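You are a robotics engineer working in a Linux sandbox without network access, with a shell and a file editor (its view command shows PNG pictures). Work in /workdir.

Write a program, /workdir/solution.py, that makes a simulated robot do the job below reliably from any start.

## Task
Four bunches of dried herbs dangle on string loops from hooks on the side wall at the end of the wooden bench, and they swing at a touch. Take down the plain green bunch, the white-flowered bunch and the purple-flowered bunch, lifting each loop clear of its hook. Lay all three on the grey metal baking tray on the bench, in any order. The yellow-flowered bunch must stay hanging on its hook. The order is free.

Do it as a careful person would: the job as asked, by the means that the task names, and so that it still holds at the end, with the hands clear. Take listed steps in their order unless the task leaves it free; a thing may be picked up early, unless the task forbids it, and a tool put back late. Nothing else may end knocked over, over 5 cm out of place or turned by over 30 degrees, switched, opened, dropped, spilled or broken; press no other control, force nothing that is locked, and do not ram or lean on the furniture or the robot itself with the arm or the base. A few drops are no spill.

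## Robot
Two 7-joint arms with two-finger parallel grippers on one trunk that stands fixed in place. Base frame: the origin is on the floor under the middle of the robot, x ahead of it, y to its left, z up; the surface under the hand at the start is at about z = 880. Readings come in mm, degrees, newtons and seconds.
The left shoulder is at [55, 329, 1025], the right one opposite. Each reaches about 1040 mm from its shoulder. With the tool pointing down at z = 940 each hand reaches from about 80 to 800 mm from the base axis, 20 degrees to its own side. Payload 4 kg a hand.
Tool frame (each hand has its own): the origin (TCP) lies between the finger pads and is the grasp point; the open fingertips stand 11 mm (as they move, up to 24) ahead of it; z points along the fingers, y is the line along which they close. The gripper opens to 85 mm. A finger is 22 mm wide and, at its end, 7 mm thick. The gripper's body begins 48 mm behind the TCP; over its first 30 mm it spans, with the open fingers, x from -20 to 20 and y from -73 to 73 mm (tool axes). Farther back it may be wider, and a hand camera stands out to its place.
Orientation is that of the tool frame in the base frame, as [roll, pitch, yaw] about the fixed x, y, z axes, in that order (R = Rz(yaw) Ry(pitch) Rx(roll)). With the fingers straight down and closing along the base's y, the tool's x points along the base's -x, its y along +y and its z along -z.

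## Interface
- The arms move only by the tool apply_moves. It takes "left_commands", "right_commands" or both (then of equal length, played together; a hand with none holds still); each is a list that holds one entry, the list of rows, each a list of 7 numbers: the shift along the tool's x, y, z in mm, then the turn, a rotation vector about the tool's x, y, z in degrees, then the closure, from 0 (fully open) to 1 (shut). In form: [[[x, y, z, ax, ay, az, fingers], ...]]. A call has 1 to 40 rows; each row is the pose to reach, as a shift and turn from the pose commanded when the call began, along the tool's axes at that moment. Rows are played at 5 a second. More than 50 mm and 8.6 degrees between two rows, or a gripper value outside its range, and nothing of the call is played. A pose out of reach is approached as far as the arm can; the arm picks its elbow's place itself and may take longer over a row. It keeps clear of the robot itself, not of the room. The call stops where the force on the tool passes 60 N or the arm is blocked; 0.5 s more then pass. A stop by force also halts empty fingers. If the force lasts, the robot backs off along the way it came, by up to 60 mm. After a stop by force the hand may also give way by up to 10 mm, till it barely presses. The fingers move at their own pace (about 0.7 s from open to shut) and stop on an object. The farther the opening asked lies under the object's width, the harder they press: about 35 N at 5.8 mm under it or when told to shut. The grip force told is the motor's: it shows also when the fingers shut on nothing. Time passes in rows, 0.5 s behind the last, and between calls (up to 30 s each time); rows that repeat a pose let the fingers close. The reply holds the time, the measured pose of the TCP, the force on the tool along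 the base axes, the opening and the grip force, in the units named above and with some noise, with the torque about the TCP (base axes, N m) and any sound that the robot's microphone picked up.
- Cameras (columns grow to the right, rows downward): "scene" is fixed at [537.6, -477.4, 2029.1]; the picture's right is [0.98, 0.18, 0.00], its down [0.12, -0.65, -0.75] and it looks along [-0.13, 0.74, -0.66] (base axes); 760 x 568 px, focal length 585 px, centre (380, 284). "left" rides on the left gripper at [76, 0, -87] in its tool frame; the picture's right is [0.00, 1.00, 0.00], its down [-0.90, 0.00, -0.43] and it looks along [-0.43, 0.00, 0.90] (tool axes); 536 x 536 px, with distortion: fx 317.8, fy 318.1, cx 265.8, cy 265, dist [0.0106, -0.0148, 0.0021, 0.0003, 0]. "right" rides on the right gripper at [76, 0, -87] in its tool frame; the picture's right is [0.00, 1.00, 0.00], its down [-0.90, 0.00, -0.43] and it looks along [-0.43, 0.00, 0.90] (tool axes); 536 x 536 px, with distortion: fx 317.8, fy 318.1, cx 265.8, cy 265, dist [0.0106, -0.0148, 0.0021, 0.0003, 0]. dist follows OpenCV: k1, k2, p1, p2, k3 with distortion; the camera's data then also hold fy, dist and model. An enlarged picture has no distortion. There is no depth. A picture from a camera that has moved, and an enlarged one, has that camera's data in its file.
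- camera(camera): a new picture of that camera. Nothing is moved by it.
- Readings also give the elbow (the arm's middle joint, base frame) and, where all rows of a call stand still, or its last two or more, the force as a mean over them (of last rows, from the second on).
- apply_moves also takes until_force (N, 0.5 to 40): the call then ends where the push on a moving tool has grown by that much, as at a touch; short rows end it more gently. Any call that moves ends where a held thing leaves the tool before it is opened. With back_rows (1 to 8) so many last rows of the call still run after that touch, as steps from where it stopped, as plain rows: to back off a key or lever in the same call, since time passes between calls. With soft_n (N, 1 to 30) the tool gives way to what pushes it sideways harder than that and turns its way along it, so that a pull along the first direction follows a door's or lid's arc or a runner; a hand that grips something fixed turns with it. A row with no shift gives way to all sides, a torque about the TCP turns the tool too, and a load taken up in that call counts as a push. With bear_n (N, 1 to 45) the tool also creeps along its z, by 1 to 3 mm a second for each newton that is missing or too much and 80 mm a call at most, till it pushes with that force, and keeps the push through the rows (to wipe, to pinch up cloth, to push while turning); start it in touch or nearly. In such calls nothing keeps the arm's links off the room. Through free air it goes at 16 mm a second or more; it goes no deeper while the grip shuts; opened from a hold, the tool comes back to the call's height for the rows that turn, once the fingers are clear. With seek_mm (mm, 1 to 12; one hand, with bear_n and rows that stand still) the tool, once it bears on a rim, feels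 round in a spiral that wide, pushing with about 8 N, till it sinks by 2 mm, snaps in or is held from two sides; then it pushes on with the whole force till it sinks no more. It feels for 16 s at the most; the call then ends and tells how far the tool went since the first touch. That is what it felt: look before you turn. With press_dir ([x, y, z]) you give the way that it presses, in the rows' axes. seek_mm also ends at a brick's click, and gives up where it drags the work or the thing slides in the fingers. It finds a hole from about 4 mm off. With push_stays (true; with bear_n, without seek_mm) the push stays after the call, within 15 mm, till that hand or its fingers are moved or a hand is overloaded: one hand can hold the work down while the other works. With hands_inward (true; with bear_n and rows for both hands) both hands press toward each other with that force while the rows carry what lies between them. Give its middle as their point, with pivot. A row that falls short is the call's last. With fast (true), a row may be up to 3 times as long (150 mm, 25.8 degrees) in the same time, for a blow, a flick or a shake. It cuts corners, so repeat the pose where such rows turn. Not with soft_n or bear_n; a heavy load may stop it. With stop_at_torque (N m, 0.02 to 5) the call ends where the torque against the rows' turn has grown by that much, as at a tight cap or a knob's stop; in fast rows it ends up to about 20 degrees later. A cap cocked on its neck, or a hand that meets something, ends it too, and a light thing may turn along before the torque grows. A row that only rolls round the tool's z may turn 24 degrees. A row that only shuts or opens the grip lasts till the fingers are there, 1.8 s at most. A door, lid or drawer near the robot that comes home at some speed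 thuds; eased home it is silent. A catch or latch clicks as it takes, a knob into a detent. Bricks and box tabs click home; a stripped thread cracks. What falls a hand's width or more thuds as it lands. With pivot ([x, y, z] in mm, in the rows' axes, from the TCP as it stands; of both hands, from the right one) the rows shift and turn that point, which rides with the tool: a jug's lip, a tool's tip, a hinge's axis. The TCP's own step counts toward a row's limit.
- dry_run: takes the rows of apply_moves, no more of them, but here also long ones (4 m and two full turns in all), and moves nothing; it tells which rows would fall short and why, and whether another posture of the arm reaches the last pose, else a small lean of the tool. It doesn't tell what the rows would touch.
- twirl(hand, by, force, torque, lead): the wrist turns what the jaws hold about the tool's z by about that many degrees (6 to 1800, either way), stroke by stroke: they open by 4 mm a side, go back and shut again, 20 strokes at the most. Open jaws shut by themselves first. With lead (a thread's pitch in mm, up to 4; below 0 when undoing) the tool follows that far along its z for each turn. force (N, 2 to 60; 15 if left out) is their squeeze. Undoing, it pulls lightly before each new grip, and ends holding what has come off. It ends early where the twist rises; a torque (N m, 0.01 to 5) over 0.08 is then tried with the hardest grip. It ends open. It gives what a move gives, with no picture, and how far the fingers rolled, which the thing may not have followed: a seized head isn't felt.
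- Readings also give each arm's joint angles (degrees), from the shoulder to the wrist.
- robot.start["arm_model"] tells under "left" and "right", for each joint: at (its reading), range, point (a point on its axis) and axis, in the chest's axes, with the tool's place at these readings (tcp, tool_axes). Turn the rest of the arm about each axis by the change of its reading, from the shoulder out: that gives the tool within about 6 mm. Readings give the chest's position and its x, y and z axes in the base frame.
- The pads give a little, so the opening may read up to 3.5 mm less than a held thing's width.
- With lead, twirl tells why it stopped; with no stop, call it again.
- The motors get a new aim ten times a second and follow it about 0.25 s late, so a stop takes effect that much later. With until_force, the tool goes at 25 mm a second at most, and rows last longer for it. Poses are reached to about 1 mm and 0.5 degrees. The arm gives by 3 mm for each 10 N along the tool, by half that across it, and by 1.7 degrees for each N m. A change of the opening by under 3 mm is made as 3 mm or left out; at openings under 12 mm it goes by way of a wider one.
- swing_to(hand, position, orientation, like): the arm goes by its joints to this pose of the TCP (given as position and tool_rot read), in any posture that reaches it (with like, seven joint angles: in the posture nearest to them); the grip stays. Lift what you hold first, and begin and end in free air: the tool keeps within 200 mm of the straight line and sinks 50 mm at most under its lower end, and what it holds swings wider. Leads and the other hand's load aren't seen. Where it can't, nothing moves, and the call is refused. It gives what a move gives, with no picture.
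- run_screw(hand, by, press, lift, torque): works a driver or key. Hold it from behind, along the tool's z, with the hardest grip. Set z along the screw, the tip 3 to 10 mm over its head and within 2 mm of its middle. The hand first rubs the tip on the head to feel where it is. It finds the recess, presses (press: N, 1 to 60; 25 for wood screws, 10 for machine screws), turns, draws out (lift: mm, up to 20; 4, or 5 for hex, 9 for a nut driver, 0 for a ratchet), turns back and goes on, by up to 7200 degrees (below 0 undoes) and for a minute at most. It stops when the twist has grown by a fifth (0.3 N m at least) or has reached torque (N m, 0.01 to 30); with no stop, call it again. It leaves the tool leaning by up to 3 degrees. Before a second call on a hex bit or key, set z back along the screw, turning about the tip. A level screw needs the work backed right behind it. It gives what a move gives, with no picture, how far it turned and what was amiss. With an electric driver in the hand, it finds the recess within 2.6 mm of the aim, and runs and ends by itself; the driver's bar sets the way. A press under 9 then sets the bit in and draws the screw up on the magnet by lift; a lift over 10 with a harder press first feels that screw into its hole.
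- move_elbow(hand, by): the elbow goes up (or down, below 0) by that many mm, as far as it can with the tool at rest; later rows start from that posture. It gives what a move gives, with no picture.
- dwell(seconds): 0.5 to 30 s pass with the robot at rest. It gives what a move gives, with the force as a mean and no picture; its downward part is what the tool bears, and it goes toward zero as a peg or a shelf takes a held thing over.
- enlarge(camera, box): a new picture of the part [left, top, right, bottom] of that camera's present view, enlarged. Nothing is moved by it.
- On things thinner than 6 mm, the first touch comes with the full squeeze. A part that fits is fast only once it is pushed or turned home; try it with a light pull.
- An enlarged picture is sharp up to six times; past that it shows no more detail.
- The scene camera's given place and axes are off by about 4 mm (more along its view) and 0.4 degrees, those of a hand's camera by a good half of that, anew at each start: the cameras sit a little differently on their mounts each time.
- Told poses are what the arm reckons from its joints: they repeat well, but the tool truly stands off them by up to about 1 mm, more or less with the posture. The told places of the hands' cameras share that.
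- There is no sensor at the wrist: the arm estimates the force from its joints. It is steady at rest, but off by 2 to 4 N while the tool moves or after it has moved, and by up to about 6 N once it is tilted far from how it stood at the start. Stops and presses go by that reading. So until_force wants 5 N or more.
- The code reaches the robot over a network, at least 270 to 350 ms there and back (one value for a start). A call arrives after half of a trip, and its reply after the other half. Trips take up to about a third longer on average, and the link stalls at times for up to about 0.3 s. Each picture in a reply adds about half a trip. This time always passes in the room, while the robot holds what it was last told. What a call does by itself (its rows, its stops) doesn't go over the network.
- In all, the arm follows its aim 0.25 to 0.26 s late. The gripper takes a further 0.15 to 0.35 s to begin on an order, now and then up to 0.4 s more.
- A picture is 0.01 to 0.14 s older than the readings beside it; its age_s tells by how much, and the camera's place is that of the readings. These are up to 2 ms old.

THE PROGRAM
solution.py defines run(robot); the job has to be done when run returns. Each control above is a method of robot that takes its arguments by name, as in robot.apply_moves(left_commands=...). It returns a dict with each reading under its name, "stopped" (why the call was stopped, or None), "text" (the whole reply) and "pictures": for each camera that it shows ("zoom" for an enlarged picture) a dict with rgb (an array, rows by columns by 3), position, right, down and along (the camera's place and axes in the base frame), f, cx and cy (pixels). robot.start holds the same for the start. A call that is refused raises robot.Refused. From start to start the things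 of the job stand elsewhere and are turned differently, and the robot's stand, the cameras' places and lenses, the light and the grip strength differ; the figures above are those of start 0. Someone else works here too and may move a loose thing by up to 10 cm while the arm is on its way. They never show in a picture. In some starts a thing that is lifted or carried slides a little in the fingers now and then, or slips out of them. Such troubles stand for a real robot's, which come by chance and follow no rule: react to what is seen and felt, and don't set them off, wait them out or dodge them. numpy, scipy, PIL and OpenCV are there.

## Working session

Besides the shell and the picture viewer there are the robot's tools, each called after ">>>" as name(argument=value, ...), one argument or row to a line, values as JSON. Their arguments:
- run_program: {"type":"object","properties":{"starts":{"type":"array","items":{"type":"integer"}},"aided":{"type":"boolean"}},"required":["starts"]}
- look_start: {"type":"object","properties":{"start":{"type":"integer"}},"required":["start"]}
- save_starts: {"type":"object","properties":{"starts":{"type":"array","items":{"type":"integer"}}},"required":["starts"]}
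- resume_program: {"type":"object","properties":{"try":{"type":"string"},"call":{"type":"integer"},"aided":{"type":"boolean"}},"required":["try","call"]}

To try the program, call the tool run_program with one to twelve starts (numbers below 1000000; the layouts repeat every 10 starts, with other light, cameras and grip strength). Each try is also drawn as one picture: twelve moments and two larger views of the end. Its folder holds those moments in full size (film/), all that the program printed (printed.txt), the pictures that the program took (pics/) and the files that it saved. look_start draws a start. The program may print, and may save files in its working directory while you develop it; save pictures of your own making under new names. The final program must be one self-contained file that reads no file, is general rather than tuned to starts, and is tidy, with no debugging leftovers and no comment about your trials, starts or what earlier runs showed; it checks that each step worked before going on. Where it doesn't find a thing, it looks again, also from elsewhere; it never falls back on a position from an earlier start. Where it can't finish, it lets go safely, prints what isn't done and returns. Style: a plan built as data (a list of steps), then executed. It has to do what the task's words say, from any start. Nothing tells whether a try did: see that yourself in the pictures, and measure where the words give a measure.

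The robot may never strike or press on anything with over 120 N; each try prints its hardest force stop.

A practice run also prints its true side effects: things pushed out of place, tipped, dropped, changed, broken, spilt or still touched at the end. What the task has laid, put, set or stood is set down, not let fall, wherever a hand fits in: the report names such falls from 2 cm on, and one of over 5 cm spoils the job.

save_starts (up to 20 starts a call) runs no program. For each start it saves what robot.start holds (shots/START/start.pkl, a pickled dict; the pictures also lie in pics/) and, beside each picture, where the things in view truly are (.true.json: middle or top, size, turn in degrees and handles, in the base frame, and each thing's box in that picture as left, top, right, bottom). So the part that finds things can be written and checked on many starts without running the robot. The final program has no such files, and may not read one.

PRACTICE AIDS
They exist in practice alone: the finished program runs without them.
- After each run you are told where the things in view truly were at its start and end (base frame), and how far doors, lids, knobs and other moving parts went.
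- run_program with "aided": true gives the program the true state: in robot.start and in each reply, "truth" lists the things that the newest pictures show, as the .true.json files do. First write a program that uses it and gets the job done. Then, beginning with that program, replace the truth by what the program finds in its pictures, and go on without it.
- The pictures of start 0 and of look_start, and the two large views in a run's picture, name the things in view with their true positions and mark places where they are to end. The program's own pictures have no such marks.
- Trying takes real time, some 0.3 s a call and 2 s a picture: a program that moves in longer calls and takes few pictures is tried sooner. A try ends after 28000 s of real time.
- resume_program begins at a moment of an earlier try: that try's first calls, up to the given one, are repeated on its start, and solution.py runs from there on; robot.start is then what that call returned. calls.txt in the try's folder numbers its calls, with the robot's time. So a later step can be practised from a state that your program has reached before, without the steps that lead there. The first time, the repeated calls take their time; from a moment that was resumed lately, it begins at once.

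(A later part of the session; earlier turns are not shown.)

View /workdir/runs/017_start120/film.png

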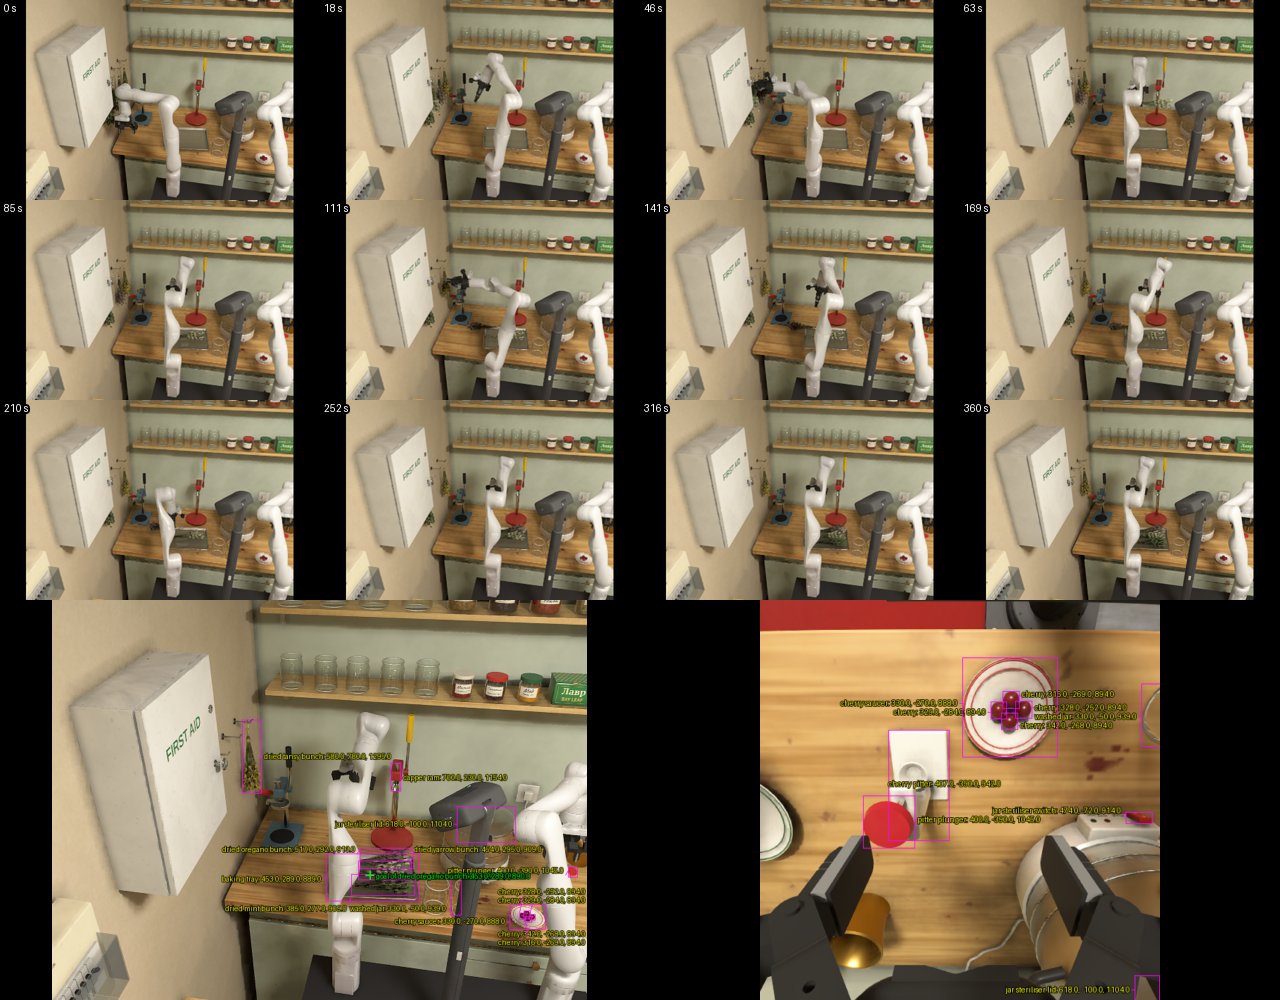

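View /workdir/dev/final_tray.png

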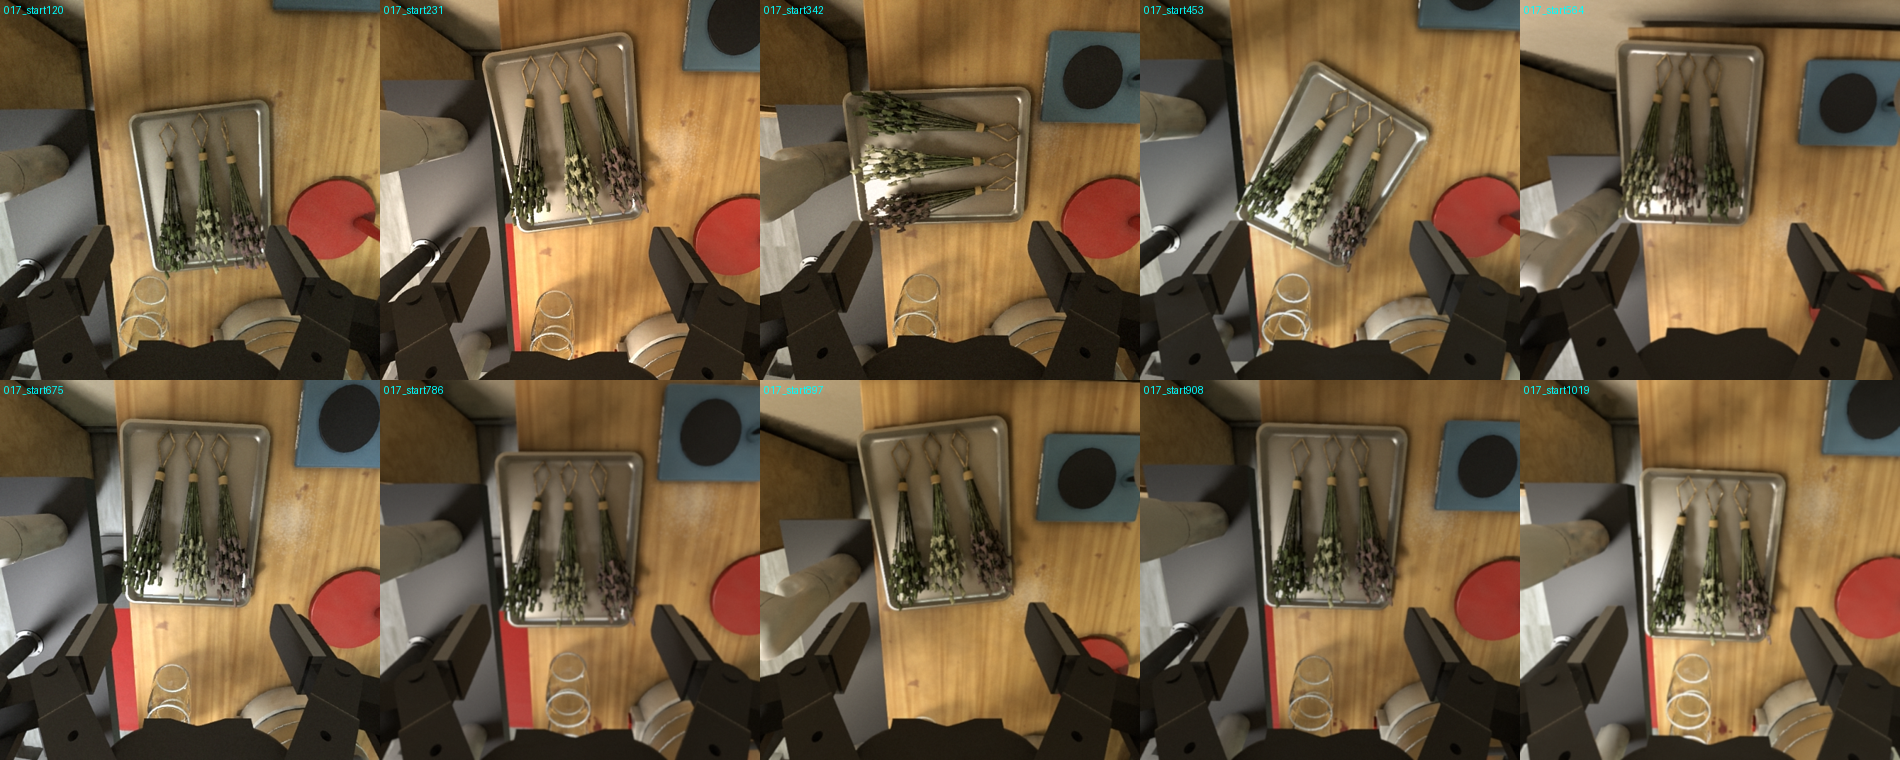

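>>> run_program(
  starts=[20470,31581,42692,53703,64814,75925,86036,97147,108258,219369],
)

```text
start 20470: the program ran to its end; ended at 242 s after 85 calls; force stops 0; side effects: none; picture: runs/018_start20470/film.png
truly, at the start (base frame, mm): dried mint bunch middle [190.0, 780.0, 1295.0], turned 0.0 degrees; baking tray middle [453.0, 290.0, 889.0], turned -83.0 degrees; dried yarrow bunch middle [320.0, 780.0, 1295.0], turned 0.0 degrees; dried oregano bunch middle [450.0, 780.0, 1295.0], turned 0.0 degrees; dried tansy bunch middle [580.0, 780.0, 1295.0], turned 0.0 degrees; pitter plunger middle [400.0, -390.0, 1045.0], slid to -0.0 (shut 0.0, open 36.0); cherry pitter middle [407.0, -390.0, 942.0], turned -90.0 degrees; cherry middle [329.0, -284.0, 894.0], turned -6.0 degrees; cherry middle [342.0, -268.0, 894.0], turned 86.0 degrees; cherry middle [316.0, -269.0, 894.0], turned -103.0 degrees; cherry middle [328.0, -252.0, 894.0], turned 176.0 degrees; cherry saucer middle [330.0, -270.0, 888.0], turned -90.0 degrees; jar steriliser lid middle [618.0, -100.0, 1104.0], turned to -0.0 degrees (shut 0.0, open 92.0); capper ram middle [700.0, 230.0, 1154.0], slid to 0.0 (shut 0.0, open 35.0); washed jar middle [330.0, -50.0, 939.0], turned -90.0 degrees; washed jar middle [330.0, 50.0, 939.0], turned -90.0 degrees
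truly, at the end (base frame, mm): dried mint bunch middle [380.0, 292.0, 914.0], turned -4.0 degrees; baking tray middle [453.0, 290.0, 889.0], turned -83.0 degrees; dried yarrow bunch middle [445.0, 299.0, 914.0], turned 3.0 degrees; dried oregano bunch middle [518.0, 305.0, 909.0], turned 13.0 degrees; dried tansy bunch middle [580.0, 780.0, 1295.0], turned 0.0 degrees; pitter plunger middle [400.0, -390.0, 1045.0], slid to -0.0 (shut 0.0, open 36.0); cherry pitter middle [407.0, -390.0, 942.0], turned -90.0 degrees; cherry middle [329.0, -284.0, 894.0], turned -6.0 degrees; cherry middle [342.0, -268.0, 894.0], turned 86.0 degrees; cherry middle [316.0, -269.0, 894.0], turned -103.0 degrees; cherry middle [328.0, -252.0, 894.0], turned 176.0 degrees; cherry saucer middle [330.0, -270.0, 888.0], turned -90.0 degrees; capper ram middle [700.0, 230.0, 1154.0], slid to 0.0 (shut 0.0, open 35.0); jar steriliser lid middle [618.0, -100.0, 1104.0], turned to -0.0 degrees (shut 0.0, open 92.0); washed jar middle [330.0, -50.0, 939.0], turned -90.0 degrees; jar steriliser switch middle [474.0, -72.0, 914.0], turned to -12.0 degrees (shut -12.0, open 12.0)
truly, parts that move: pitter plunger slides from 0 (shut) to 36 (open) mm: -0 at the start, -0 to -0 on the way, -0 at the end; jar steriliser lid turns from 0 (shut) to 92 (open) degrees: -0 at the start, -0 to -0 on the way, -0 at the end; capper ram slides from 0 (shut) to 35 (open) mm: 0 at the start, 0 to 0 on the way, 0 at the end; jar steriliser switch turns from -12 (shut) to 12 (open) degrees: -12 at the start, -12 to -12 on the way, -12 at the end; capper lever turns from 0 (shut) to 85 (open) degrees: -0 at the start, -0 to -0 on the way, -0 at the end; seamer lever turns from 0 (shut) to 85 (open) degrees: -0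 at the start, -0 to -0 on the way, -0 at the end; seamer ram slides from 0 (shut) to 40 (open) mm: 0 at the start, 0 to 0 on the way, 0 at the end
Done: three bunches lie on the tray and the yellow one still hangs.

start 31581: the program ran to its end; ended at 247 s after 90 calls; force stops 0; side effects: none; picture: runs/018_start31581/film.png
truly, at the start (base frame, mm): dried mint bunch middle [190.0, 680.0, 1295.0], turned 0.0 degrees; baking tray middle [361.0, 325.0, 889.0], turned 98.0 degrees; dried yarrow bunch middle [320.0, 680.0, 1295.0], turned 0.0 degrees; dried oregano bunch middle [450.0, 680.0, 1295.0], turned 0.0 degrees; dried tansy bunch middle [580.0, 680.0, 1295.0], turned 0.0 degrees; pitter plunger middle [400.0, -490.0, 1045.0], slid to -0.0 (shut 0.0, open 36.0); cherry middle [342.0, -368.0, 894.0], turned 86.0 degrees; cherry middle [328.0, -352.0, 894.0], turned 176.0 degrees; cherry middle [329.0, -384.0, 894.0], turned -6.0 degrees; cherry middle [316.0, -369.0, 894.0], turned -103.0 degrees; cherry saucer middle [330.0, -370.0, 888.0], turned -90.0 degrees; cherry pitter middle [407.0, -490.0, 942.0], turned -90.0 degrees; washed jar middle [330.0, -150.0, 939.0], turned -90.0 degrees; jar steriliser lid middle [618.0, -200.0, 1104.0], turned to -0.0 degrees (shut 0.0, open 92.0); jar steriliser switch middle [474.0, -172.0, 914.0], turned to -12.0 degrees (shut -12.0, open 12.0); seamer ram middle [640.0, 531.0, 1060.0], slid to 0.0 (shut 0.0, open 40.0)
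truly, at the end (base frame, mm): dried mint bunch middle [288.0, 322.0, 909.0], turned 1.0 degrees; baking tray middle [361.0, 325.0, 889.0], turned 98.0 degrees; dried yarrow bunch middle [357.0, 334.0, 913.0], turned 5.0 degrees; dried oregano bunch middle [429.0, 343.0, 909.0], turned 15.0 degrees; dried tansy bunch middle [580.0, 680.0, 1295.0], turned 0.0 degrees; pitter plunger middle [400.0, -490.0, 1045.0], slid to -0.0 (shut 0.0, open 36.0); cherry middle [342.0, -368.0, 894.0], turned 86.0 degrees; cherry middle [328.0, -352.0, 894.0], turned 176.0 degrees; cherry middle [329.0, -384.0, 894.0], turned -6.0 degrees; cherry middle [316.0, -369.0, 894.0], turned -103.0 degrees; cherry saucer middle [330.0, -370.0, 888.0], turned -90.0 degrees; cherry pitter middle [407.0, -490.0, 942.0], turned -90.0 degrees; washed jar middle [330.0, -150.0, 939.0], turned -90.0 degrees; jar steriliser lid middle [618.0, -200.0, 1104.0], turned to -0.0 degrees (shut 0.0, open 92.0); jar steriliser switch middle [474.0, -172.0, 914.0], turned to -12.0 degrees (shut -12.0, open 12.0); jar steriliser middle [621.0, -200.0, 985.0], turned -90.0 degrees
truly, parts that move: pitter plunger slides from 0 (shut) to 36 (open) mm: -0 at the start, -0 to -0 on the way, -0 at the end; jar steriliser lid turns from 0 (shut) to 92 (open) degrees: -0 at the start, -0 to -0 on the way, -0 at the end; jar steriliser switch turns from -12 (shut) to 12 (open) degrees: -12 at the start, -12 to -12 on the way, -12 at the end; seamer ram slides from 0 (shut) to 40 (open) mm: 0 at the start, 0 to 0 on the way, 0 at the end; seamer lever turns from 0 (shut) to 85 (open) degrees: -0 at the start, -0 to -0 on the way, -0 at the end
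Done: three bunches lie on the tray and the yellow one still hangs.

start 42692: the program ran to its end; ended at 252 s after 87 calls; force stops 0; side effects: none; picture: runs/018_start42692/film.png
truly, at the start (base frame, mm): dried mint bunch middle [140.0, 780.0, 1295.0], turned 0.0 degrees; baking tray middle [320.0, 349.0, 889.0], turned 2.0 degrees; dried yarrow bunch middle [270.0, 780.0, 1295.0], turned 0.0 degrees; dried oregano bunch middle [400.0, 780.0, 1295.0], turned 0.0 degrees; dried tansy bunch middle [530.0, 780.0, 1295.0], turned 0.0 degrees; pitter plunger middle [350.0, -390.0, 1045.0], slid to -0.0 (shut 0.0, open 36.0); cherry pitter middle [357.0, -390.0, 942.0], turned -90.0 degrees; cherry middle [292.0, -268.0, 894.0], turned 86.0 degrees; cherry middle [279.0, -284.0, 894.0], turned -6.0 degrees; cherry middle [266.0, -269.0, 894.0], turned -103.0 degrees; cherry middle [278.0, -252.0, 894.0], turned 176.0 degrees; cherry saucer middle [280.0, -270.0, 888.0], turned -90.0 degrees; seamer ram middle [590.0, 504.0, 1060.0], slid to 0.0 (shut 0.0, open 40.0); seamer lever middle [620.0, 464.0, 1218.0], turned to -0.0 degrees (shut 0.0, open 85.0); capper ram middle [650.0, 230.0, 1154.0], slid to 0.0 (shut 0.0, open 35.0); jar steriliser lid middle [568.0, -100.0, 1104.0], turned to -0.0 degrees (shut 0.0, open 92.0)
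truly, at the end (base frame, mm): dried mint bunch middle [325.0, 421.0, 909.0], turned -95.0 degrees; baking tray middle [320.0, 349.0, 889.0], turned 2.0 degrees; dried yarrow bunch middle [324.0, 349.0, 909.0], turned -93.0 degrees; dried oregano bunch middle [328.0, 276.0, 909.0], turned -83.0 degrees; dried tansy bunch middle [530.0, 780.0, 1295.0], turned 0.0 degrees; pitter plunger middle [350.0, -390.0, 1045.0], slid to -0.0 (shut 0.0, open 36.0); cherry pitter middle [357.0, -390.0, 942.0], turned -90.0 degrees; cherry middle [292.0, -268.0, 894.0], turned 86.0 degrees; cherry middle [279.0, -284.0, 894.0], turned -6.0 degrees; cherry middle [266.0, -269.0, 894.0], turned -103.0 degrees; cherry middle [278.0, -252.0, 894.0], turned 176.0 degrees; cherry saucer middle [280.0, -270.0, 888.0], turned -90.0 degrees; seamer lever middle [620.0, 464.0, 1218.0], turned to -0.0 degrees (shut 0.0, open 85.0); jar steriliser lid middle [568.0, -100.0, 1104.0], turned to -0.0 degrees (shut 0.0, open 92.0); seamer ram middle [590.0, 504.0, 1060.0], slid to 0.0 (shut 0.0, open 40.0); jar steriliser switch middle [424.0, -72.0, 914.0], turned to -12.0 degrees (shut -12.0, open 12.0)
truly, parts that move: pitter plunger slides from 0 (shut) to 36 (open) mm: -0 at the start, -0 to -0 on the way, -0 at the end; seamer ram slides from 0 (shut) to 40 (open) mm: 0 at the start, 0 to 0 on the way, 0 at the end; seamer lever turns from 0 (shut) to 85 (open) degrees: -0 at the start, -0 to -0 on the way, -0 at the end; capper ram slides from 0 (shut) to 35 (open) mm: 0 at the start, 0 to 0 on the way, 0 at the end; jar steriliser lid turns from 0 (shut) to 92 (open) degrees: -0 at the start, -0 to -0 on the way, -0 at the end; capper lever turns from 0 (shut) to 85 (open) degrees: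 -0 at the start, -0 to -0 on the way, -0 at the end; jar steriliser switch turns from -12 (shut) to 12 (open) degrees: -12 at the start, -12 to -12 on the way, -12 at the end; seamer crank turns from 0 (shut) to 360 (open) degrees: -0 at the start, -0 to -0 on the way, -0 at the end
Done: three bunches lie on the tray and the yellow one still hangs.

start 53703: the program ran to its end; ended at 419 s after 156 calls; force stops 0; side effects: oregano bunch on the floor; picture: runs/018_start53703/film.png
truly, at the start (base frame, mm): dried mint bunch middle [190.0, 680.0, 1295.0], turned 0.0 degrees; baking tray middle [410.0, 219.0, 889.0], turned 61.0 degrees; dried yarrow bunch middle [320.0, 680.0, 1295.0], turned 0.0 degrees; dried oregano bunch middle [450.0, 680.0, 1295.0], turned 0.0 degrees; dried tansy bunch middle [580.0, 680.0, 1295.0], turned 0.0 degrees; pitter plunger middle [400.0, -490.0, 1045.0], slid to -0.0 (shut 0.0, open 36.0); cherry middle [342.0, -368.0, 894.0], turned 86.0 degrees; cherry middle [328.0, -352.0, 894.0], turned 176.0 degrees; cherry middle [329.0, -384.0, 894.0], turned -6.0 degrees; cherry middle [316.0, -369.0, 894.0], turned -103.0 degrees; cherry saucer middle [330.0, -370.0, 888.0], turned -90.0 degrees; cherry pitter middle [407.0, -490.0, 942.0], turned -90.0 degrees; washed jar middle [330.0, -150.0, 939.0], turned -90.0 degrees; jar steriliser lid middle [618.0, -200.0, 1104.0], turned to -0.0 degrees (shut 0.0, open 92.0); jar steriliser switch middle [474.0, -172.0, 914.0], turned to -12.0 degrees (shut -12.0, open 12.0); jar steriliser middle [621.0, -200.0, 985.0], turned -90.0 degrees
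truly, at the end (base frame, mm): dried mint bunch middle [471.0, 193.0, 909.0], turned -24.0 degrees; baking tray middle [410.0, 219.0, 889.0], turned 61.0 degrees; dried yarrow bunch middle [407.0, 228.0, 909.0], turned -34.0 degrees; dried tansy bunch middle [580.0, 680.0, 1295.0], turned 0.0 degrees; pitter plunger middle [400.0, -490.0, 1045.0], slid to -0.0 (shut 0.0, open 36.0); cherry middle [342.0, -368.0, 894.0], turned 86.0 degrees; cherry middle [328.0, -352.0, 894.0], turned 176.0 degrees; cherry middle [329.0, -384.0, 894.0], turned -6.0 degrees; cherry middle [316.0, -369.0, 894.0], turned -103.0 degrees; cherry saucer middle [330.0, -370.0, 888.0], turned -90.0 degrees; cherry pitter middle [407.0, -490.0, 942.0], turned -90.0 degrees; washed jar middle [330.0, -150.0, 939.0], turned -90.0 degrees; jar steriliser lid middle [618.0, -200.0, 1104.0], turned to -0.0 degrees (shut 0.0, open 92.0); jar steriliser switch middle [474.0, -172.0, 914.0], turned to -12.0 degrees (shut -12.0, open 12.0); capper ram middle [700.0, 130.0, 1154.0], slid to 0.0 (shut 0.0, open 35.0); jar steriliser middle [621.0, -200.0, 985.0], turned -90.0 degrees
truly, parts that move: pitter plunger slides from 0 (shut) to 36 (open) mm: -0 at the start, -0 to -0 on the way, -0 at the end; jar steriliser lid turns from 0 (shut) to 92 (open) degrees: -0 at the start, -0 to -0 on the way, -0 at the end; jar steriliser switch turns from -12 (shut) to 12 (open) degrees: -12 at the start, -12 to -12 on the way, -12 at the end; seamer lever turns from 0 (shut) to 85 (open) degrees: -0 at the start, -0 to -0 on the way, -0 at the end; capper ram slides from 0 (shut) to 35 (open) mm: 0 at the start, 0 to 0 on the way, 0 at the end; capper lever turns from 0 (shut) to 85 (open) degrees: -0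 at the start, -0 to -0 on the way, -0 at the end; seamer ram slides from 0 (shut) to 40 (open) mm: 0 at the start, 0 to 0 on the way, 0 at the end
carry_to_hub: there is no bunch in the fingers
Not done: only 2 of 3 bunches are seen on the tray

start 64814: the program ran to its end; ended at 255 s after 89 calls; force stops 0; side effects: none; picture: runs/018_start64814/film.png
truly, at the start (base frame, mm): dried mint bunch middle [140.0, 680.0, 1295.0], turned 0.0 degrees; baking tray middle [296.0, 510.0, 889.0], turned 88.0 degrees; dried yarrow bunch middle [270.0, 680.0, 1295.0], turned 0.0 degrees; dried oregano bunch middle [400.0, 680.0, 1295.0], turned 0.0 degrees; dried tansy bunch middle [530.0, 680.0, 1295.0], turned 0.0 degrees; pitter plunger middle [350.0, -490.0, 1045.0], slid to -0.0 (shut 0.0, open 36.0); jar steriliser lid middle [568.0, -200.0, 1104.0], turned to -0.0 degrees (shut 0.0, open 92.0); cherry middle [292.0, -368.0, 894.0], turned 86.0 degrees; cherry pitter middle [357.0, -490.0, 942.0], turned -90.0 degrees; cherry middle [278.0, -352.0, 894.0], turned 176.0 degrees; cherry middle [279.0, -384.0, 894.0], turned -6.0 degrees; cherry middle [266.0, -369.0, 894.0], turned -103.0 degrees; cherry saucer middle [280.0, -370.0, 888.0], turned -90.0 degrees; jar steriliser switch middle [424.0, -172.0, 914.0], turned to -12.0 degrees (shut -12.0, open 12.0); washed jar middle [280.0, -150.0, 939.0], turned -90.0 degrees; jar steriliser middle [571.0, -200.0, 985.0], turned -90.0 degrees
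truly, at the end (base frame, mm): dried mint bunch middle [229.0, 509.0, 909.0], turned -11.0 degrees; baking tray middle [296.0, 510.0, 889.0], turned 88.0 degrees; dried yarrow bunch middle [294.0, 511.0, 909.0], turned -4.0 degrees; dried oregano bunch middle [368.0, 515.0, 909.0], turned 4.0 degrees; dried tansy bunch middle [530.0, 680.0, 1295.0], turned 0.0 degrees; pitter plunger middle [350.0, -490.0, 1045.0], slid to -0.0 (shut 0.0, open 36.0); jar steriliser lid middle [568.0, -200.0, 1104.0], turned to -0.0 degrees (shut 0.0, open 92.0); cherry middle [292.0, -368.0, 894.0], turned 86.0 degrees; cherry pitter middle [357.0, -490.0, 942.0], turned -90.0 degrees; cherry middle [278.0, -352.0, 894.0], turned 176.0 degrees; cherry middle [279.0, -384.0, 894.0], turned -6.0 degrees; cherry middle [266.0, -369.0, 894.0], turned -103.0 degrees; cherry saucer middle [280.0, -370.0, 888.0], turned -90.0 degrees; jar steriliser switch middle [424.0, -172.0, 914.0], turned to -12.0 degrees (shut -12.0, open 12.0); seamer lever middle [620.0, 546.0, 1218.0], turned to -0.0 degrees (shut 0.0, open 85.0); washed jar middle [280.0, -150.0, 939.0], turned -90.0 degrees
truly, parts that move: pitter plunger slides from 0 (shut) to 36 (open) mm: -0 at the start, -0 to -0 on the way, -0 at the end; jar steriliser lid turns from 0 (shut) to 92 (open) degrees: -0 at the start, -0 to -0 on the way, -0 at the end; jar steriliser switch turns from -12 (shut) to 12 (open) degrees: -12 at the start, -12 to -12 on the way, -12 at the end; seamer lever turns from 0 (shut) to 85 (open) degrees: -0 at the start, -0 to -0 on the way, -0 at the end; seamer ram slides from 0 (shut) to 40 (open) mm: 0 at the start, 0 to 0 on the way, 0 at the end
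Done: three bunches lie on the tray and the yellow one still hangs.

start 75925: the program ran to its end; ended at 258 s after 87 calls; force stops 0; side effects: none; picture: runs/018_start75925/film.png
truly, at the start (base frame, mm): dried mint bunch middle [240.0, 730.0, 1295.0], turned 0.0 degrees; baking tray middle [423.0, 364.0, 889.0], turned 88.0 degrees; dried yarrow bunch middle [370.0, 730.0, 1295.0], turned 0.0 degrees; dried oregano bunch middle [500.0, 730.0, 1295.0], turned 0.0 degrees; dried tansy bunch middle [630.0, 730.0, 1295.0], turned 0.0 degrees; pitter plunger middle [450.0, -440.0, 1045.0], slid to -0.0 (shut 0.0, open 36.0); cherry middle [379.0, -334.0, 894.0], turned -6.0 degrees; cherry middle [366.0, -319.0, 894.0], turned -103.0 degrees; cherry middle [392.0, -318.0, 894.0], turned 86.0 degrees; cherry middle [378.0, -302.0, 894.0], turned 176.0 degrees; cherry saucer middle [380.0, -320.0, 888.0], turned -90.0 degrees; cherry pitter middle [457.0, -440.0, 942.0], turned -90.0 degrees; washed jar middle [380.0, -100.0, 939.0], turned -90.0 degrees; jar steriliser switch middle [524.0, -122.0, 914.0], turned to -12.0 degrees (shut -12.0, open 12.0); jar steriliser lid middle [668.0, -150.0, 1104.0], turned to -0.0 degrees (shut 0.0, open 92.0); washed jar middle [380.0, 0.0, 939.0], turned -90.0 degrees
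truly, at the end (base frame, mm): dried mint bunch middle [364.0, 369.0, 909.0], turned -13.0 degrees; baking tray middle [423.0, 364.0, 889.0], turned 88.0 degrees; dried yarrow bunch middle [426.0, 369.0, 909.0], turned -4.0 degrees; dried oregano bunch middle [494.0, 369.0, 909.0], turned 5.0 degrees; dried tansy bunch middle [630.0, 730.0, 1295.0], turned 0.0 degrees; pitter plunger middle [450.0, -440.0, 1045.0], slid to -0.0 (shut 0.0, open 36.0); cherry middle [379.0, -334.0, 894.0], turned -6.0 degrees; cherry middle [366.0, -319.0, 894.0], turned -103.0 degrees; cherry middle [392.0, -318.0, 894.0], turned 86.0 degrees; cherry middle [378.0, -302.0, 894.0], turned 176.0 degrees; cherry saucer middle [380.0, -320.0, 888.0], turned -90.0 degrees; cherry pitter middle [457.0, -440.0, 942.0], turned -90.0 degrees; washed jar middle [380.0, -100.0, 939.0], turned -90.0 degrees; jar steriliser switch middle [524.0, -122.0, 914.0], turned to -12.0 degrees (shut -12.0, open 12.0); seamer lever middle [720.0, 503.0, 1218.0], turned to -0.0 degrees (shut 0.0, open 85.0); jar steriliser lid middle [668.0, -150.0, 1104.0], turned to -0.0 degrees (shut 0.0, open 92.0)
truly, parts that move: pitter plunger slides from 0 (shut) to 36 (open) mm: -0 at the start, -0 to -0 on the way, -0 at the end; jar steriliser switch turns from -12 (shut) to 12 (open) degrees: -12 at the start, -12 to -12 on the way, -12 at the end; jar steriliser lid turns from 0 (shut) to 92 (open) degrees: -0 at the start, -0 to -0 on the way, -0 at the end; seamer lever turns from 0 (shut) to 85 (open) degrees: -0 at the start, -0 to -0 on the way, -0 at the end; seamer ram slides from 0 (shut) to 40 (open) mm: 0 at the start, 0 to 0 on the way, 0 at the end
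Done: three bunches lie on the tray and the yellow one still hangs.

start 86036: the program ran to its end; ended at 246 s after 87 calls; force stops 0; side effects: none; picture: runs/018_start86036/film.png
truly, at the start (base frame, mm): dried mint bunch middle [240.0, 780.0, 1295.0], turned 0.0 degrees; baking tray middle [382.0, 330.0, 889.0], turned -90.0 degrees; dried yarrow bunch middle [370.0, 780.0, 1295.0], turned 0.0 degrees; dried oregano bunch middle [500.0, 780.0, 1295.0], turned 0.0 degrees; dried tansy bunch middle [630.0, 780.0, 1295.0], turned 0.0 degrees; pitter plunger middle [450.0, -390.0, 1045.0], slid to -0.0 (shut 0.0, open 36.0); cherry pitter middle [457.0, -390.0, 942.0], turned -90.0 degrees; cherry middle [379.0, -284.0, 894.0], turned -6.0 degrees; cherry middle [366.0, -269.0, 894.0], turned -103.0 degrees; cherry middle [392.0, -268.0, 894.0], turned 86.0 degrees; cherry middle [378.0, -252.0, 894.0], turned 176.0 degrees; cherry saucer middle [380.0, -270.0, 888.0], turned -90.0 degrees; washed jar middle [380.0, -50.0, 939.0], turned -90.0 degrees; jar steriliser switch middle [524.0, -72.0, 914.0], turned to -12.0 degrees (shut -12.0, open 12.0); jar steriliser lid middle [668.0, -100.0, 1104.0], turned to -0.0 degrees (shut 0.0, open 92.0); jar steriliser middle [671.0, -100.0, 985.0], turned -90.0 degrees
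truly, at the end (base frame, mm): dried mint bunch middle [323.0, 334.0, 909.0], turned -9.0 degrees; baking tray middle [382.0, 330.0, 889.0], turned -90.0 degrees; dried yarrow bunch middle [386.0, 335.0, 909.0], turned -1.0 degrees; dried oregano bunch middle [453.0, 337.0, 909.0], turned 7.0 degrees; dried tansy bunch middle [630.0, 780.0, 1295.0], turned 0.0 degrees; pitter plunger middle [450.0, -390.0, 1045.0], slid to -0.0 (shut 0.0, open 36.0); cherry pitter middle [457.0, -390.0, 942.0], turned -90.0 degrees; cherry middle [379.0, -284.0, 894.0], turned -6.0 degrees; cherry middle [366.0, -269.0, 894.0], turned -103.0 degrees; cherry middle [392.0, -268.0, 894.0], turned 86.0 degrees; cherry middle [378.0, -252.0, 894.0], turned 176.0 degrees; cherry saucer middle [380.0, -270.0, 888.0], turned -90.0 degrees; seamer lever middle [652.0, 494.0, 1218.0], turned to -0.0 degrees (shut 0.0, open 85.0); seamer ram middle [622.0, 534.0, 1060.0], slid to 0.0 (shut 0.0, open 40.0); washed jar middle [380.0, -50.0, 939.0], turned -90.0 degrees; jar steriliser switch middle [524.0, -72.0, 914.0], turned to -12.0 degrees (shut -12.0, open 12.0)
truly, parts that move: pitter plunger slides from 0 (shut) to 36 (open) mm: -0 at the start, -0 to -0 on the way, -0 at the end; jar steriliser switch turns from -12 (shut) to 12 (open) degrees: -12 at the start, -12 to -12 on the way, -12 at the end; jar steriliser lid turns from 0 (shut) to 92 (open) degrees: -0 at the start, -0 to -0 on the way, -0 at the end; seamer lever turns from 0 (shut) to 85 (open) degrees: -0 at the start, -0 to -0 on the way, -0 at the end; seamer ram slides from 0 (shut) to 40 (open) mm: 0 at the start, 0 to 0 on the way, 0 at the end; seamer crank turns from 0 (shut) to 360 (open) degrees: -0 at the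 start, -0 to -0 on the way, -0 at the end; capper ram slides from 0 (shut) to 35 (open) mm: 0 at the start, 0 to 0 on the way, 0 at the end; medicine cupboard door turns from 0 (shut) to 105 (open) degrees: 0 at the start, 0 to 0 on the way, 0 at the end
Done: three bunches lie on the tray and the yellow one still hangs.

start 97147: the program ran to its end; ended at 256 s after 89 calls; force stops 0; side effects: none; picture: runs/018_start97147/film.png
truly, at the start (base frame, mm): dried mint bunch middle [140.0, 680.0, 1295.0], turned 0.0 degrees; baking tray middle [328.0, 467.0, 889.0], turned -84.0 degrees; dried yarrow bunch middle [270.0, 680.0, 1295.0], turned 0.0 degrees; dried oregano bunch middle [400.0, 680.0, 1295.0], turned 0.0 degrees; dried tansy bunch middle [530.0, 680.0, 1295.0], turned 0.0 degrees; pitter plunger middle [350.0, -490.0, 1045.0], slid to -0.0 (shut 0.0, open 36.0); jar steriliser lid middle [568.0, -200.0, 1104.0], turned to -0.0 degrees (shut 0.0, open 92.0); cherry middle [292.0, -368.0, 894.0], turned 86.0 degrees; cherry pitter middle [357.0, -490.0, 942.0], turned -90.0 degrees; cherry middle [278.0, -352.0, 894.0], turned 176.0 degrees; cherry middle [279.0, -384.0, 894.0], turned -6.0 degrees; cherry middle [266.0, -369.0, 894.0], turned -103.0 degrees; cherry saucer middle [280.0, -370.0, 888.0], turned -90.0 degrees; jar steriliser switch middle [424.0, -172.0, 914.0], turned to -12.0 degrees (shut -12.0, open 12.0); washed jar middle [280.0, -150.0, 939.0], turned -90.0 degrees; jar steriliser middle [571.0, -200.0, 985.0], turned -90.0 degrees
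truly, at the end (base frame, mm): dried mint bunch middle [256.0, 467.0, 909.0], turned -1.0 degrees; baking tray middle [328.0, 467.0, 889.0], turned -84.0 degrees; dried yarrow bunch middle [325.0, 473.0, 909.0], turned 9.0 degrees; dried oregano bunch middle [390.0, 477.0, 909.0], turned 16.0 degrees; dried tansy bunch middle [530.0, 680.0, 1295.0], turned 0.0 degrees; pitter plunger middle [350.0, -490.0, 1045.0], slid to -0.0 (shut 0.0, open 36.0); jar steriliser lid middle [568.0, -200.0, 1104.0], turned to -0.0 degrees (shut 0.0, open 92.0); cherry middle [292.0, -368.0, 894.0], turned 86.0 degrees; cherry pitter middle [357.0, -490.0, 942.0], turned -90.0 degrees; cherry middle [278.0, -352.0, 894.0], turned 176.0 degrees; cherry middle [279.0, -384.0, 894.0], turned -6.0 degrees; cherry middle [266.0, -369.0, 894.0], turned -103.0 degrees; cherry saucer middle [280.0, -370.0, 888.0], turned -90.0 degrees; jar steriliser switch middle [424.0, -172.0, 914.0], turned to -12.0 degrees (shut -12.0, open 12.0); seamer lever middle [620.0, 512.0, 1218.0], turned to -0.0 degrees (shut 0.0, open 85.0); washed jar middle [280.0, -150.0, 939.0], turned -90.0 degrees
truly, parts that move: pitter plunger slides from 0 (shut) to 36 (open) mm: -0 at the start, -0 to -0 on the way, -0 at the end; jar steriliser lid turns from 0 (shut) to 92 (open) degrees: -0 at the start, -0 to -0 on the way, -0 at the end; jar steriliser switch turns from -12 (shut) to 12 (open) degrees: -12 at the start, -12 to -12 on the way, -12 at the end; seamer lever turns from 0 (shut) to 85 (open) degrees: -0 at the start, -0 to -0 on the way, -0 at the end; seamer ram slides from 0 (shut) to 40 (open) mm: 0 at the start, 0 to 0 on the way, 0 at the end
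Done: three bunches lie on the tray and the yellow one still hangs.

start 108258: the program ran to its end; ended at 246 s after 85 calls; force stops 0; side effects: none; picture: runs/018_start108258/film.png
truly, at the start (base frame, mm): dried mint bunch middle [190.0, 730.0, 1295.0], turned 0.0 degrees; baking tray middle [362.0, 333.0, 889.0], turned 89.0 degrees; dried yarrow bunch middle [320.0, 730.0, 1295.0], turned 0.0 degrees; dried oregano bunch middle [450.0, 730.0, 1295.0], turned 0.0 degrees; dried tansy bunch middle [580.0, 730.0, 1295.0], turned 0.0 degrees; pitter plunger middle [400.0, -440.0, 1045.0], slid to -0.0 (shut 0.0, open 36.0); cherry pitter middle [407.0, -440.0, 942.0], turned -90.0 degrees; cherry middle [342.0, -318.0, 894.0], turned 86.0 degrees; cherry middle [329.0, -334.0, 894.0], turned -6.0 degrees; cherry middle [328.0, -302.0, 894.0], turned 176.0 degrees; cherry middle [316.0, -319.0, 894.0], turned -103.0 degrees; cherry saucer middle [330.0, -320.0, 888.0], turned -90.0 degrees; seamer ram middle [640.0, 443.0, 1060.0], slid to 0.0 (shut 0.0, open 40.0); jar steriliser lid middle [618.0, -150.0, 1104.0], turned to -0.0 degrees (shut 0.0, open 92.0); washed jar middle [330.0, -100.0, 939.0], turned -90.0 degrees; seamer lever middle [670.0, 403.0, 1218.0], turned to -0.0 degrees (shut 0.0, open 85.0)
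truly, at the end (base frame, mm): dried mint bunch middle [292.0, 341.0, 909.0], turned -8.0 degrees; baking tray middle [362.0, 333.0, 889.0], turned 89.0 degrees; dried yarrow bunch middle [362.0, 338.0, 909.0], turned -4.0 degrees; dried oregano bunch middle [433.0, 339.0, 909.0], turned 6.0 degrees; dried tansy bunch middle [580.0, 730.0, 1295.0], turned 0.0 degrees; pitter plunger middle [400.0, -440.0, 1045.0], slid to -0.0 (shut 0.0, open 36.0); cherry pitter middle [407.0, -440.0, 942.0], turned -90.0 degrees; cherry middle [342.0, -318.0, 894.0], turned 86.0 degrees; cherry middle [329.0, -334.0, 894.0], turned -6.0 degrees; cherry middle [328.0, -302.0, 894.0], turned 176.0 degrees; cherry middle [316.0, -319.0, 894.0], turned -103.0 degrees; cherry saucer middle [330.0, -320.0, 888.0], turned -90.0 degrees; jar steriliser lid middle [618.0, -150.0, 1104.0], turned to -0.0 degrees (shut 0.0, open 92.0); washed jar middle [330.0, -100.0, 939.0], turned -90.0 degrees; jar steriliser switch middle [474.0, -122.0, 914.0], turned to -12.0 degrees (shut -12.0, open 12.0); seamer lever middle [670.0, 403.0, 1218.0], turned to -0.0 degrees (shut 0.0, open 85.0)
truly, parts that move: pitter plunger slides from 0 (shut) to 36 (open) mm: -0 at the start, -0 to -0 on the way, -0 at the end; seamer ram slides from 0 (shut) to 40 (open) mm: 0 at the start, 0 to 0 on the way, 0 at the end; jar steriliser lid turns from 0 (shut) to 92 (open) degrees: -0 at the start, -0 to -0 on the way, -0 at the end; seamer lever turns from 0 (shut) to 85 (open) degrees: -0 at the start, -0 to -0 on the way, -0 at the end; jar steriliser switch turns from -12 (shut) to 12 (open) degrees: -12 at the start, -12 to -12 on the way, -12 at the end
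Done: three bunches lie on the tray and the yellow one still hangs.

start 219369: the program ran to its end; ended at 238 s after 84 calls; force stops 0; side effects: none; picture: runs/018_start219369/film.png
truly, at the start (base frame, mm): dried mint bunch middle [190.0, 780.0, 1295.0], turned 0.0 degrees; baking tray middle [365.0, 303.0, 889.0], turned -92.0 degrees; dried yarrow bunch middle [320.0, 780.0, 1295.0], turned 0.0 degrees; dried oregano bunch middle [450.0, 780.0, 1295.0], turned 0.0 degrees; dried tansy bunch middle [580.0, 780.0, 1295.0], turned 0.0 degrees; pitter plunger middle [400.0, -390.0, 1045.0], slid to -0.0 (shut 0.0, open 36.0); cherry pitter middle [407.0, -390.0, 942.0], turned -90.0 degrees; cherry middle [329.0, -284.0, 894.0], turned -6.0 degrees; cherry middle [342.0, -268.0, 894.0], turned 86.0 degrees; cherry middle [316.0, -269.0, 894.0], turned -103.0 degrees; cherry middle [328.0, -252.0, 894.0], turned 176.0 degrees; cherry saucer middle [330.0, -270.0, 888.0], turned -90.0 degrees; jar steriliser lid middle [618.0, -100.0, 1104.0], turned to -0.0 degrees (shut 0.0, open 92.0); washed jar middle [330.0, -50.0, 939.0], turned -90.0 degrees; jar steriliser switch middle [474.0, -72.0, 914.0], turned to -12.0 degrees (shut -12.0, open 12.0); jar steriliser middle [621.0, -100.0, 985.0], turned -90.0 degrees
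truly, at the end (base frame, mm): dried mint bunch middle [301.0, 302.0, 909.0], turned -7.0 degrees; baking tray middle [365.0, 303.0, 889.0], turned -92.0 degrees; dried yarrow bunch middle [370.0, 308.0, 909.0], turned -3.0 degrees; dried oregano bunch middle [436.0, 307.0, 909.0], turned 4.0 degrees; dried tansy bunch middle [580.0, 780.0, 1295.0], turned 0.0 degrees; pitter plunger middle [400.0, -390.0, 1045.0], slid to -0.0 (shut 0.0, open 36.0); cherry pitter middle [407.0, -390.0, 942.0], turned -90.0 degrees; cherry middle [329.0, -284.0, 894.0], turned -6.0 degrees; cherry middle [342.0, -268.0, 894.0], turned 86.0 degrees; cherry middle [316.0, -269.0, 894.0], turned -103.0 degrees; cherry middle [328.0, -252.0, 894.0], turned 176.0 degrees; cherry saucer middle [330.0, -270.0, 888.0], turned -90.0 degrees; jar steriliser lid middle [618.0, -100.0, 1104.0], turned to -0.0 degrees (shut 0.0, open 92.0); washed jar middle [330.0, -50.0, 939.0], turned -90.0 degrees; jar steriliser switch middle [474.0, -72.0, 914.0], turned to -12.0 degrees (shut -12.0, open 12.0); seamer lever middle [670.0, 541.0, 1218.0], turned to -0.0 degrees (shut 0.0, open 85.0)
truly, parts that move: pitter plunger slides from 0 (shut) to 36 (open) mm: -0 at the start, -0 to -0 on the way, -0 at the end; jar steriliser lid turns from 0 (shut) to 92 (open) degrees: -0 at the start, -0 to -0 on the way, -0 at the end; jar steriliser switch turns from -12 (shut) to 12 (open) degrees: -12 at the start, -12 to -12 on the way, -12 at the end; seamer lever turns from 0 (shut) to 85 (open) degrees: -0 at the start, -0 to -0 on the way, -0 at the end; capper lever turns from 0 (shut) to 85 (open) degrees: -0 at the start, -0 to -0 on the way, -0 at the end; seamer ram slides from 0 (shut) to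 40 (open) mm: 0 at the start, 0 to 0 on the way, 0 at the end; capper ram slides from 0 (shut) to 35 (open) mm: 0 at the start, 0 to 0 on the way, 0 at the end
Done: three bunches lie on the tray and the yellow one still hangs.
```

```bash
cd /workdir/runs && sed -n 28,44p 018_start53703/calls.txt | cut -c1-260; python - <<'E'
from PIL import Image, ImageDraw
import glob
ds=sorted(glob.glob('018_*'),key=lambda d:int(d.split('start')[1]))
W=Image.new('RGB',(5*320,2*320))
for i,d in enumerate(ds):
    f=sorted(glob.glob(d+'/pics/*left*.png'))[-1]
    im=Image.open(f).convert('RGB').resize((320,320)); ImageDraw.Draw(im).text((4,4),d,fill='cyan')
    W.paste(im,(i%5*320,i//5*320))
W.save('/workdir/dev/final_tray2.png')
E
cmp ../solution.py 018_start53703/solution.py && echo same
```

```text
28 75.9 s apply_moves
29 77.7 s apply_moves
30 82.1 s apply_moves
31 84.1 s apply_moves
32 85.1 s apply_moves
33 85.4 s camera
34 93.0 s swing_to
35 102.2 s swing_to
36 104.4 s apply_moves
37 104.8 s camera
38 107.5 s apply_moves
39 110.0 s apply_moves
40 111.2 s apply_moves
41 113.0 s apply_moves
42 118.2 s apply_moves
43 119.6 s apply_moves
44 121.2 s apply_moves
same
```

View /workdir/runs/018_start53703/film.png

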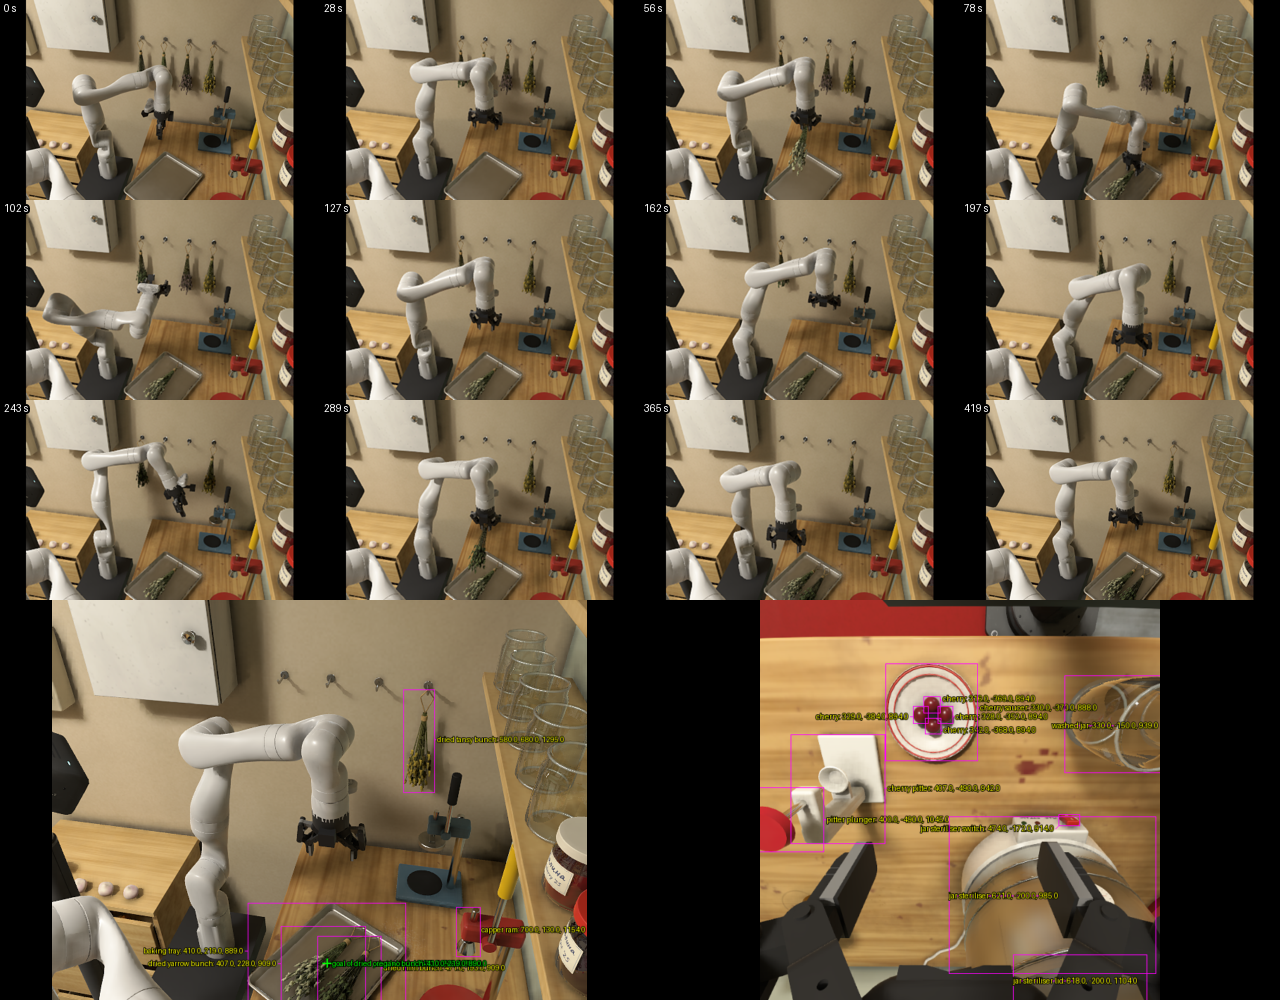

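View /workdir/dev/final_tray2.png

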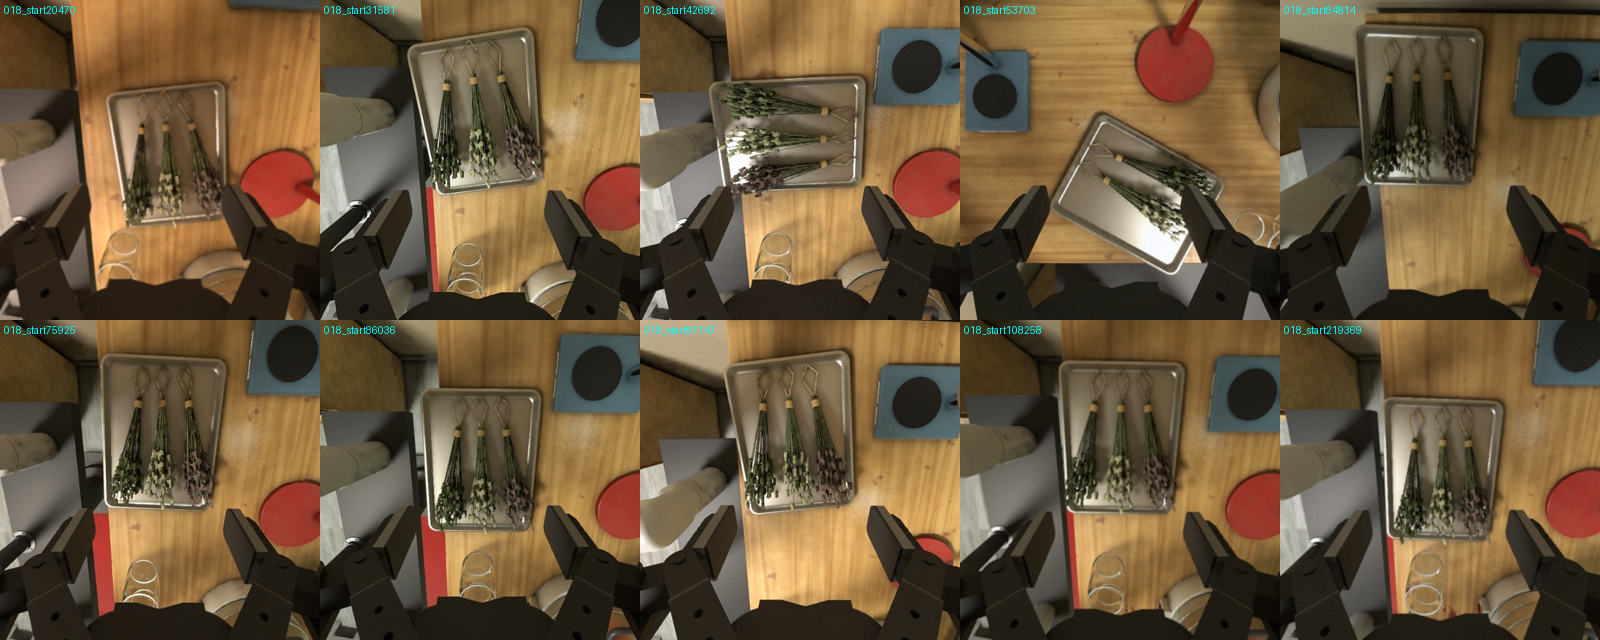

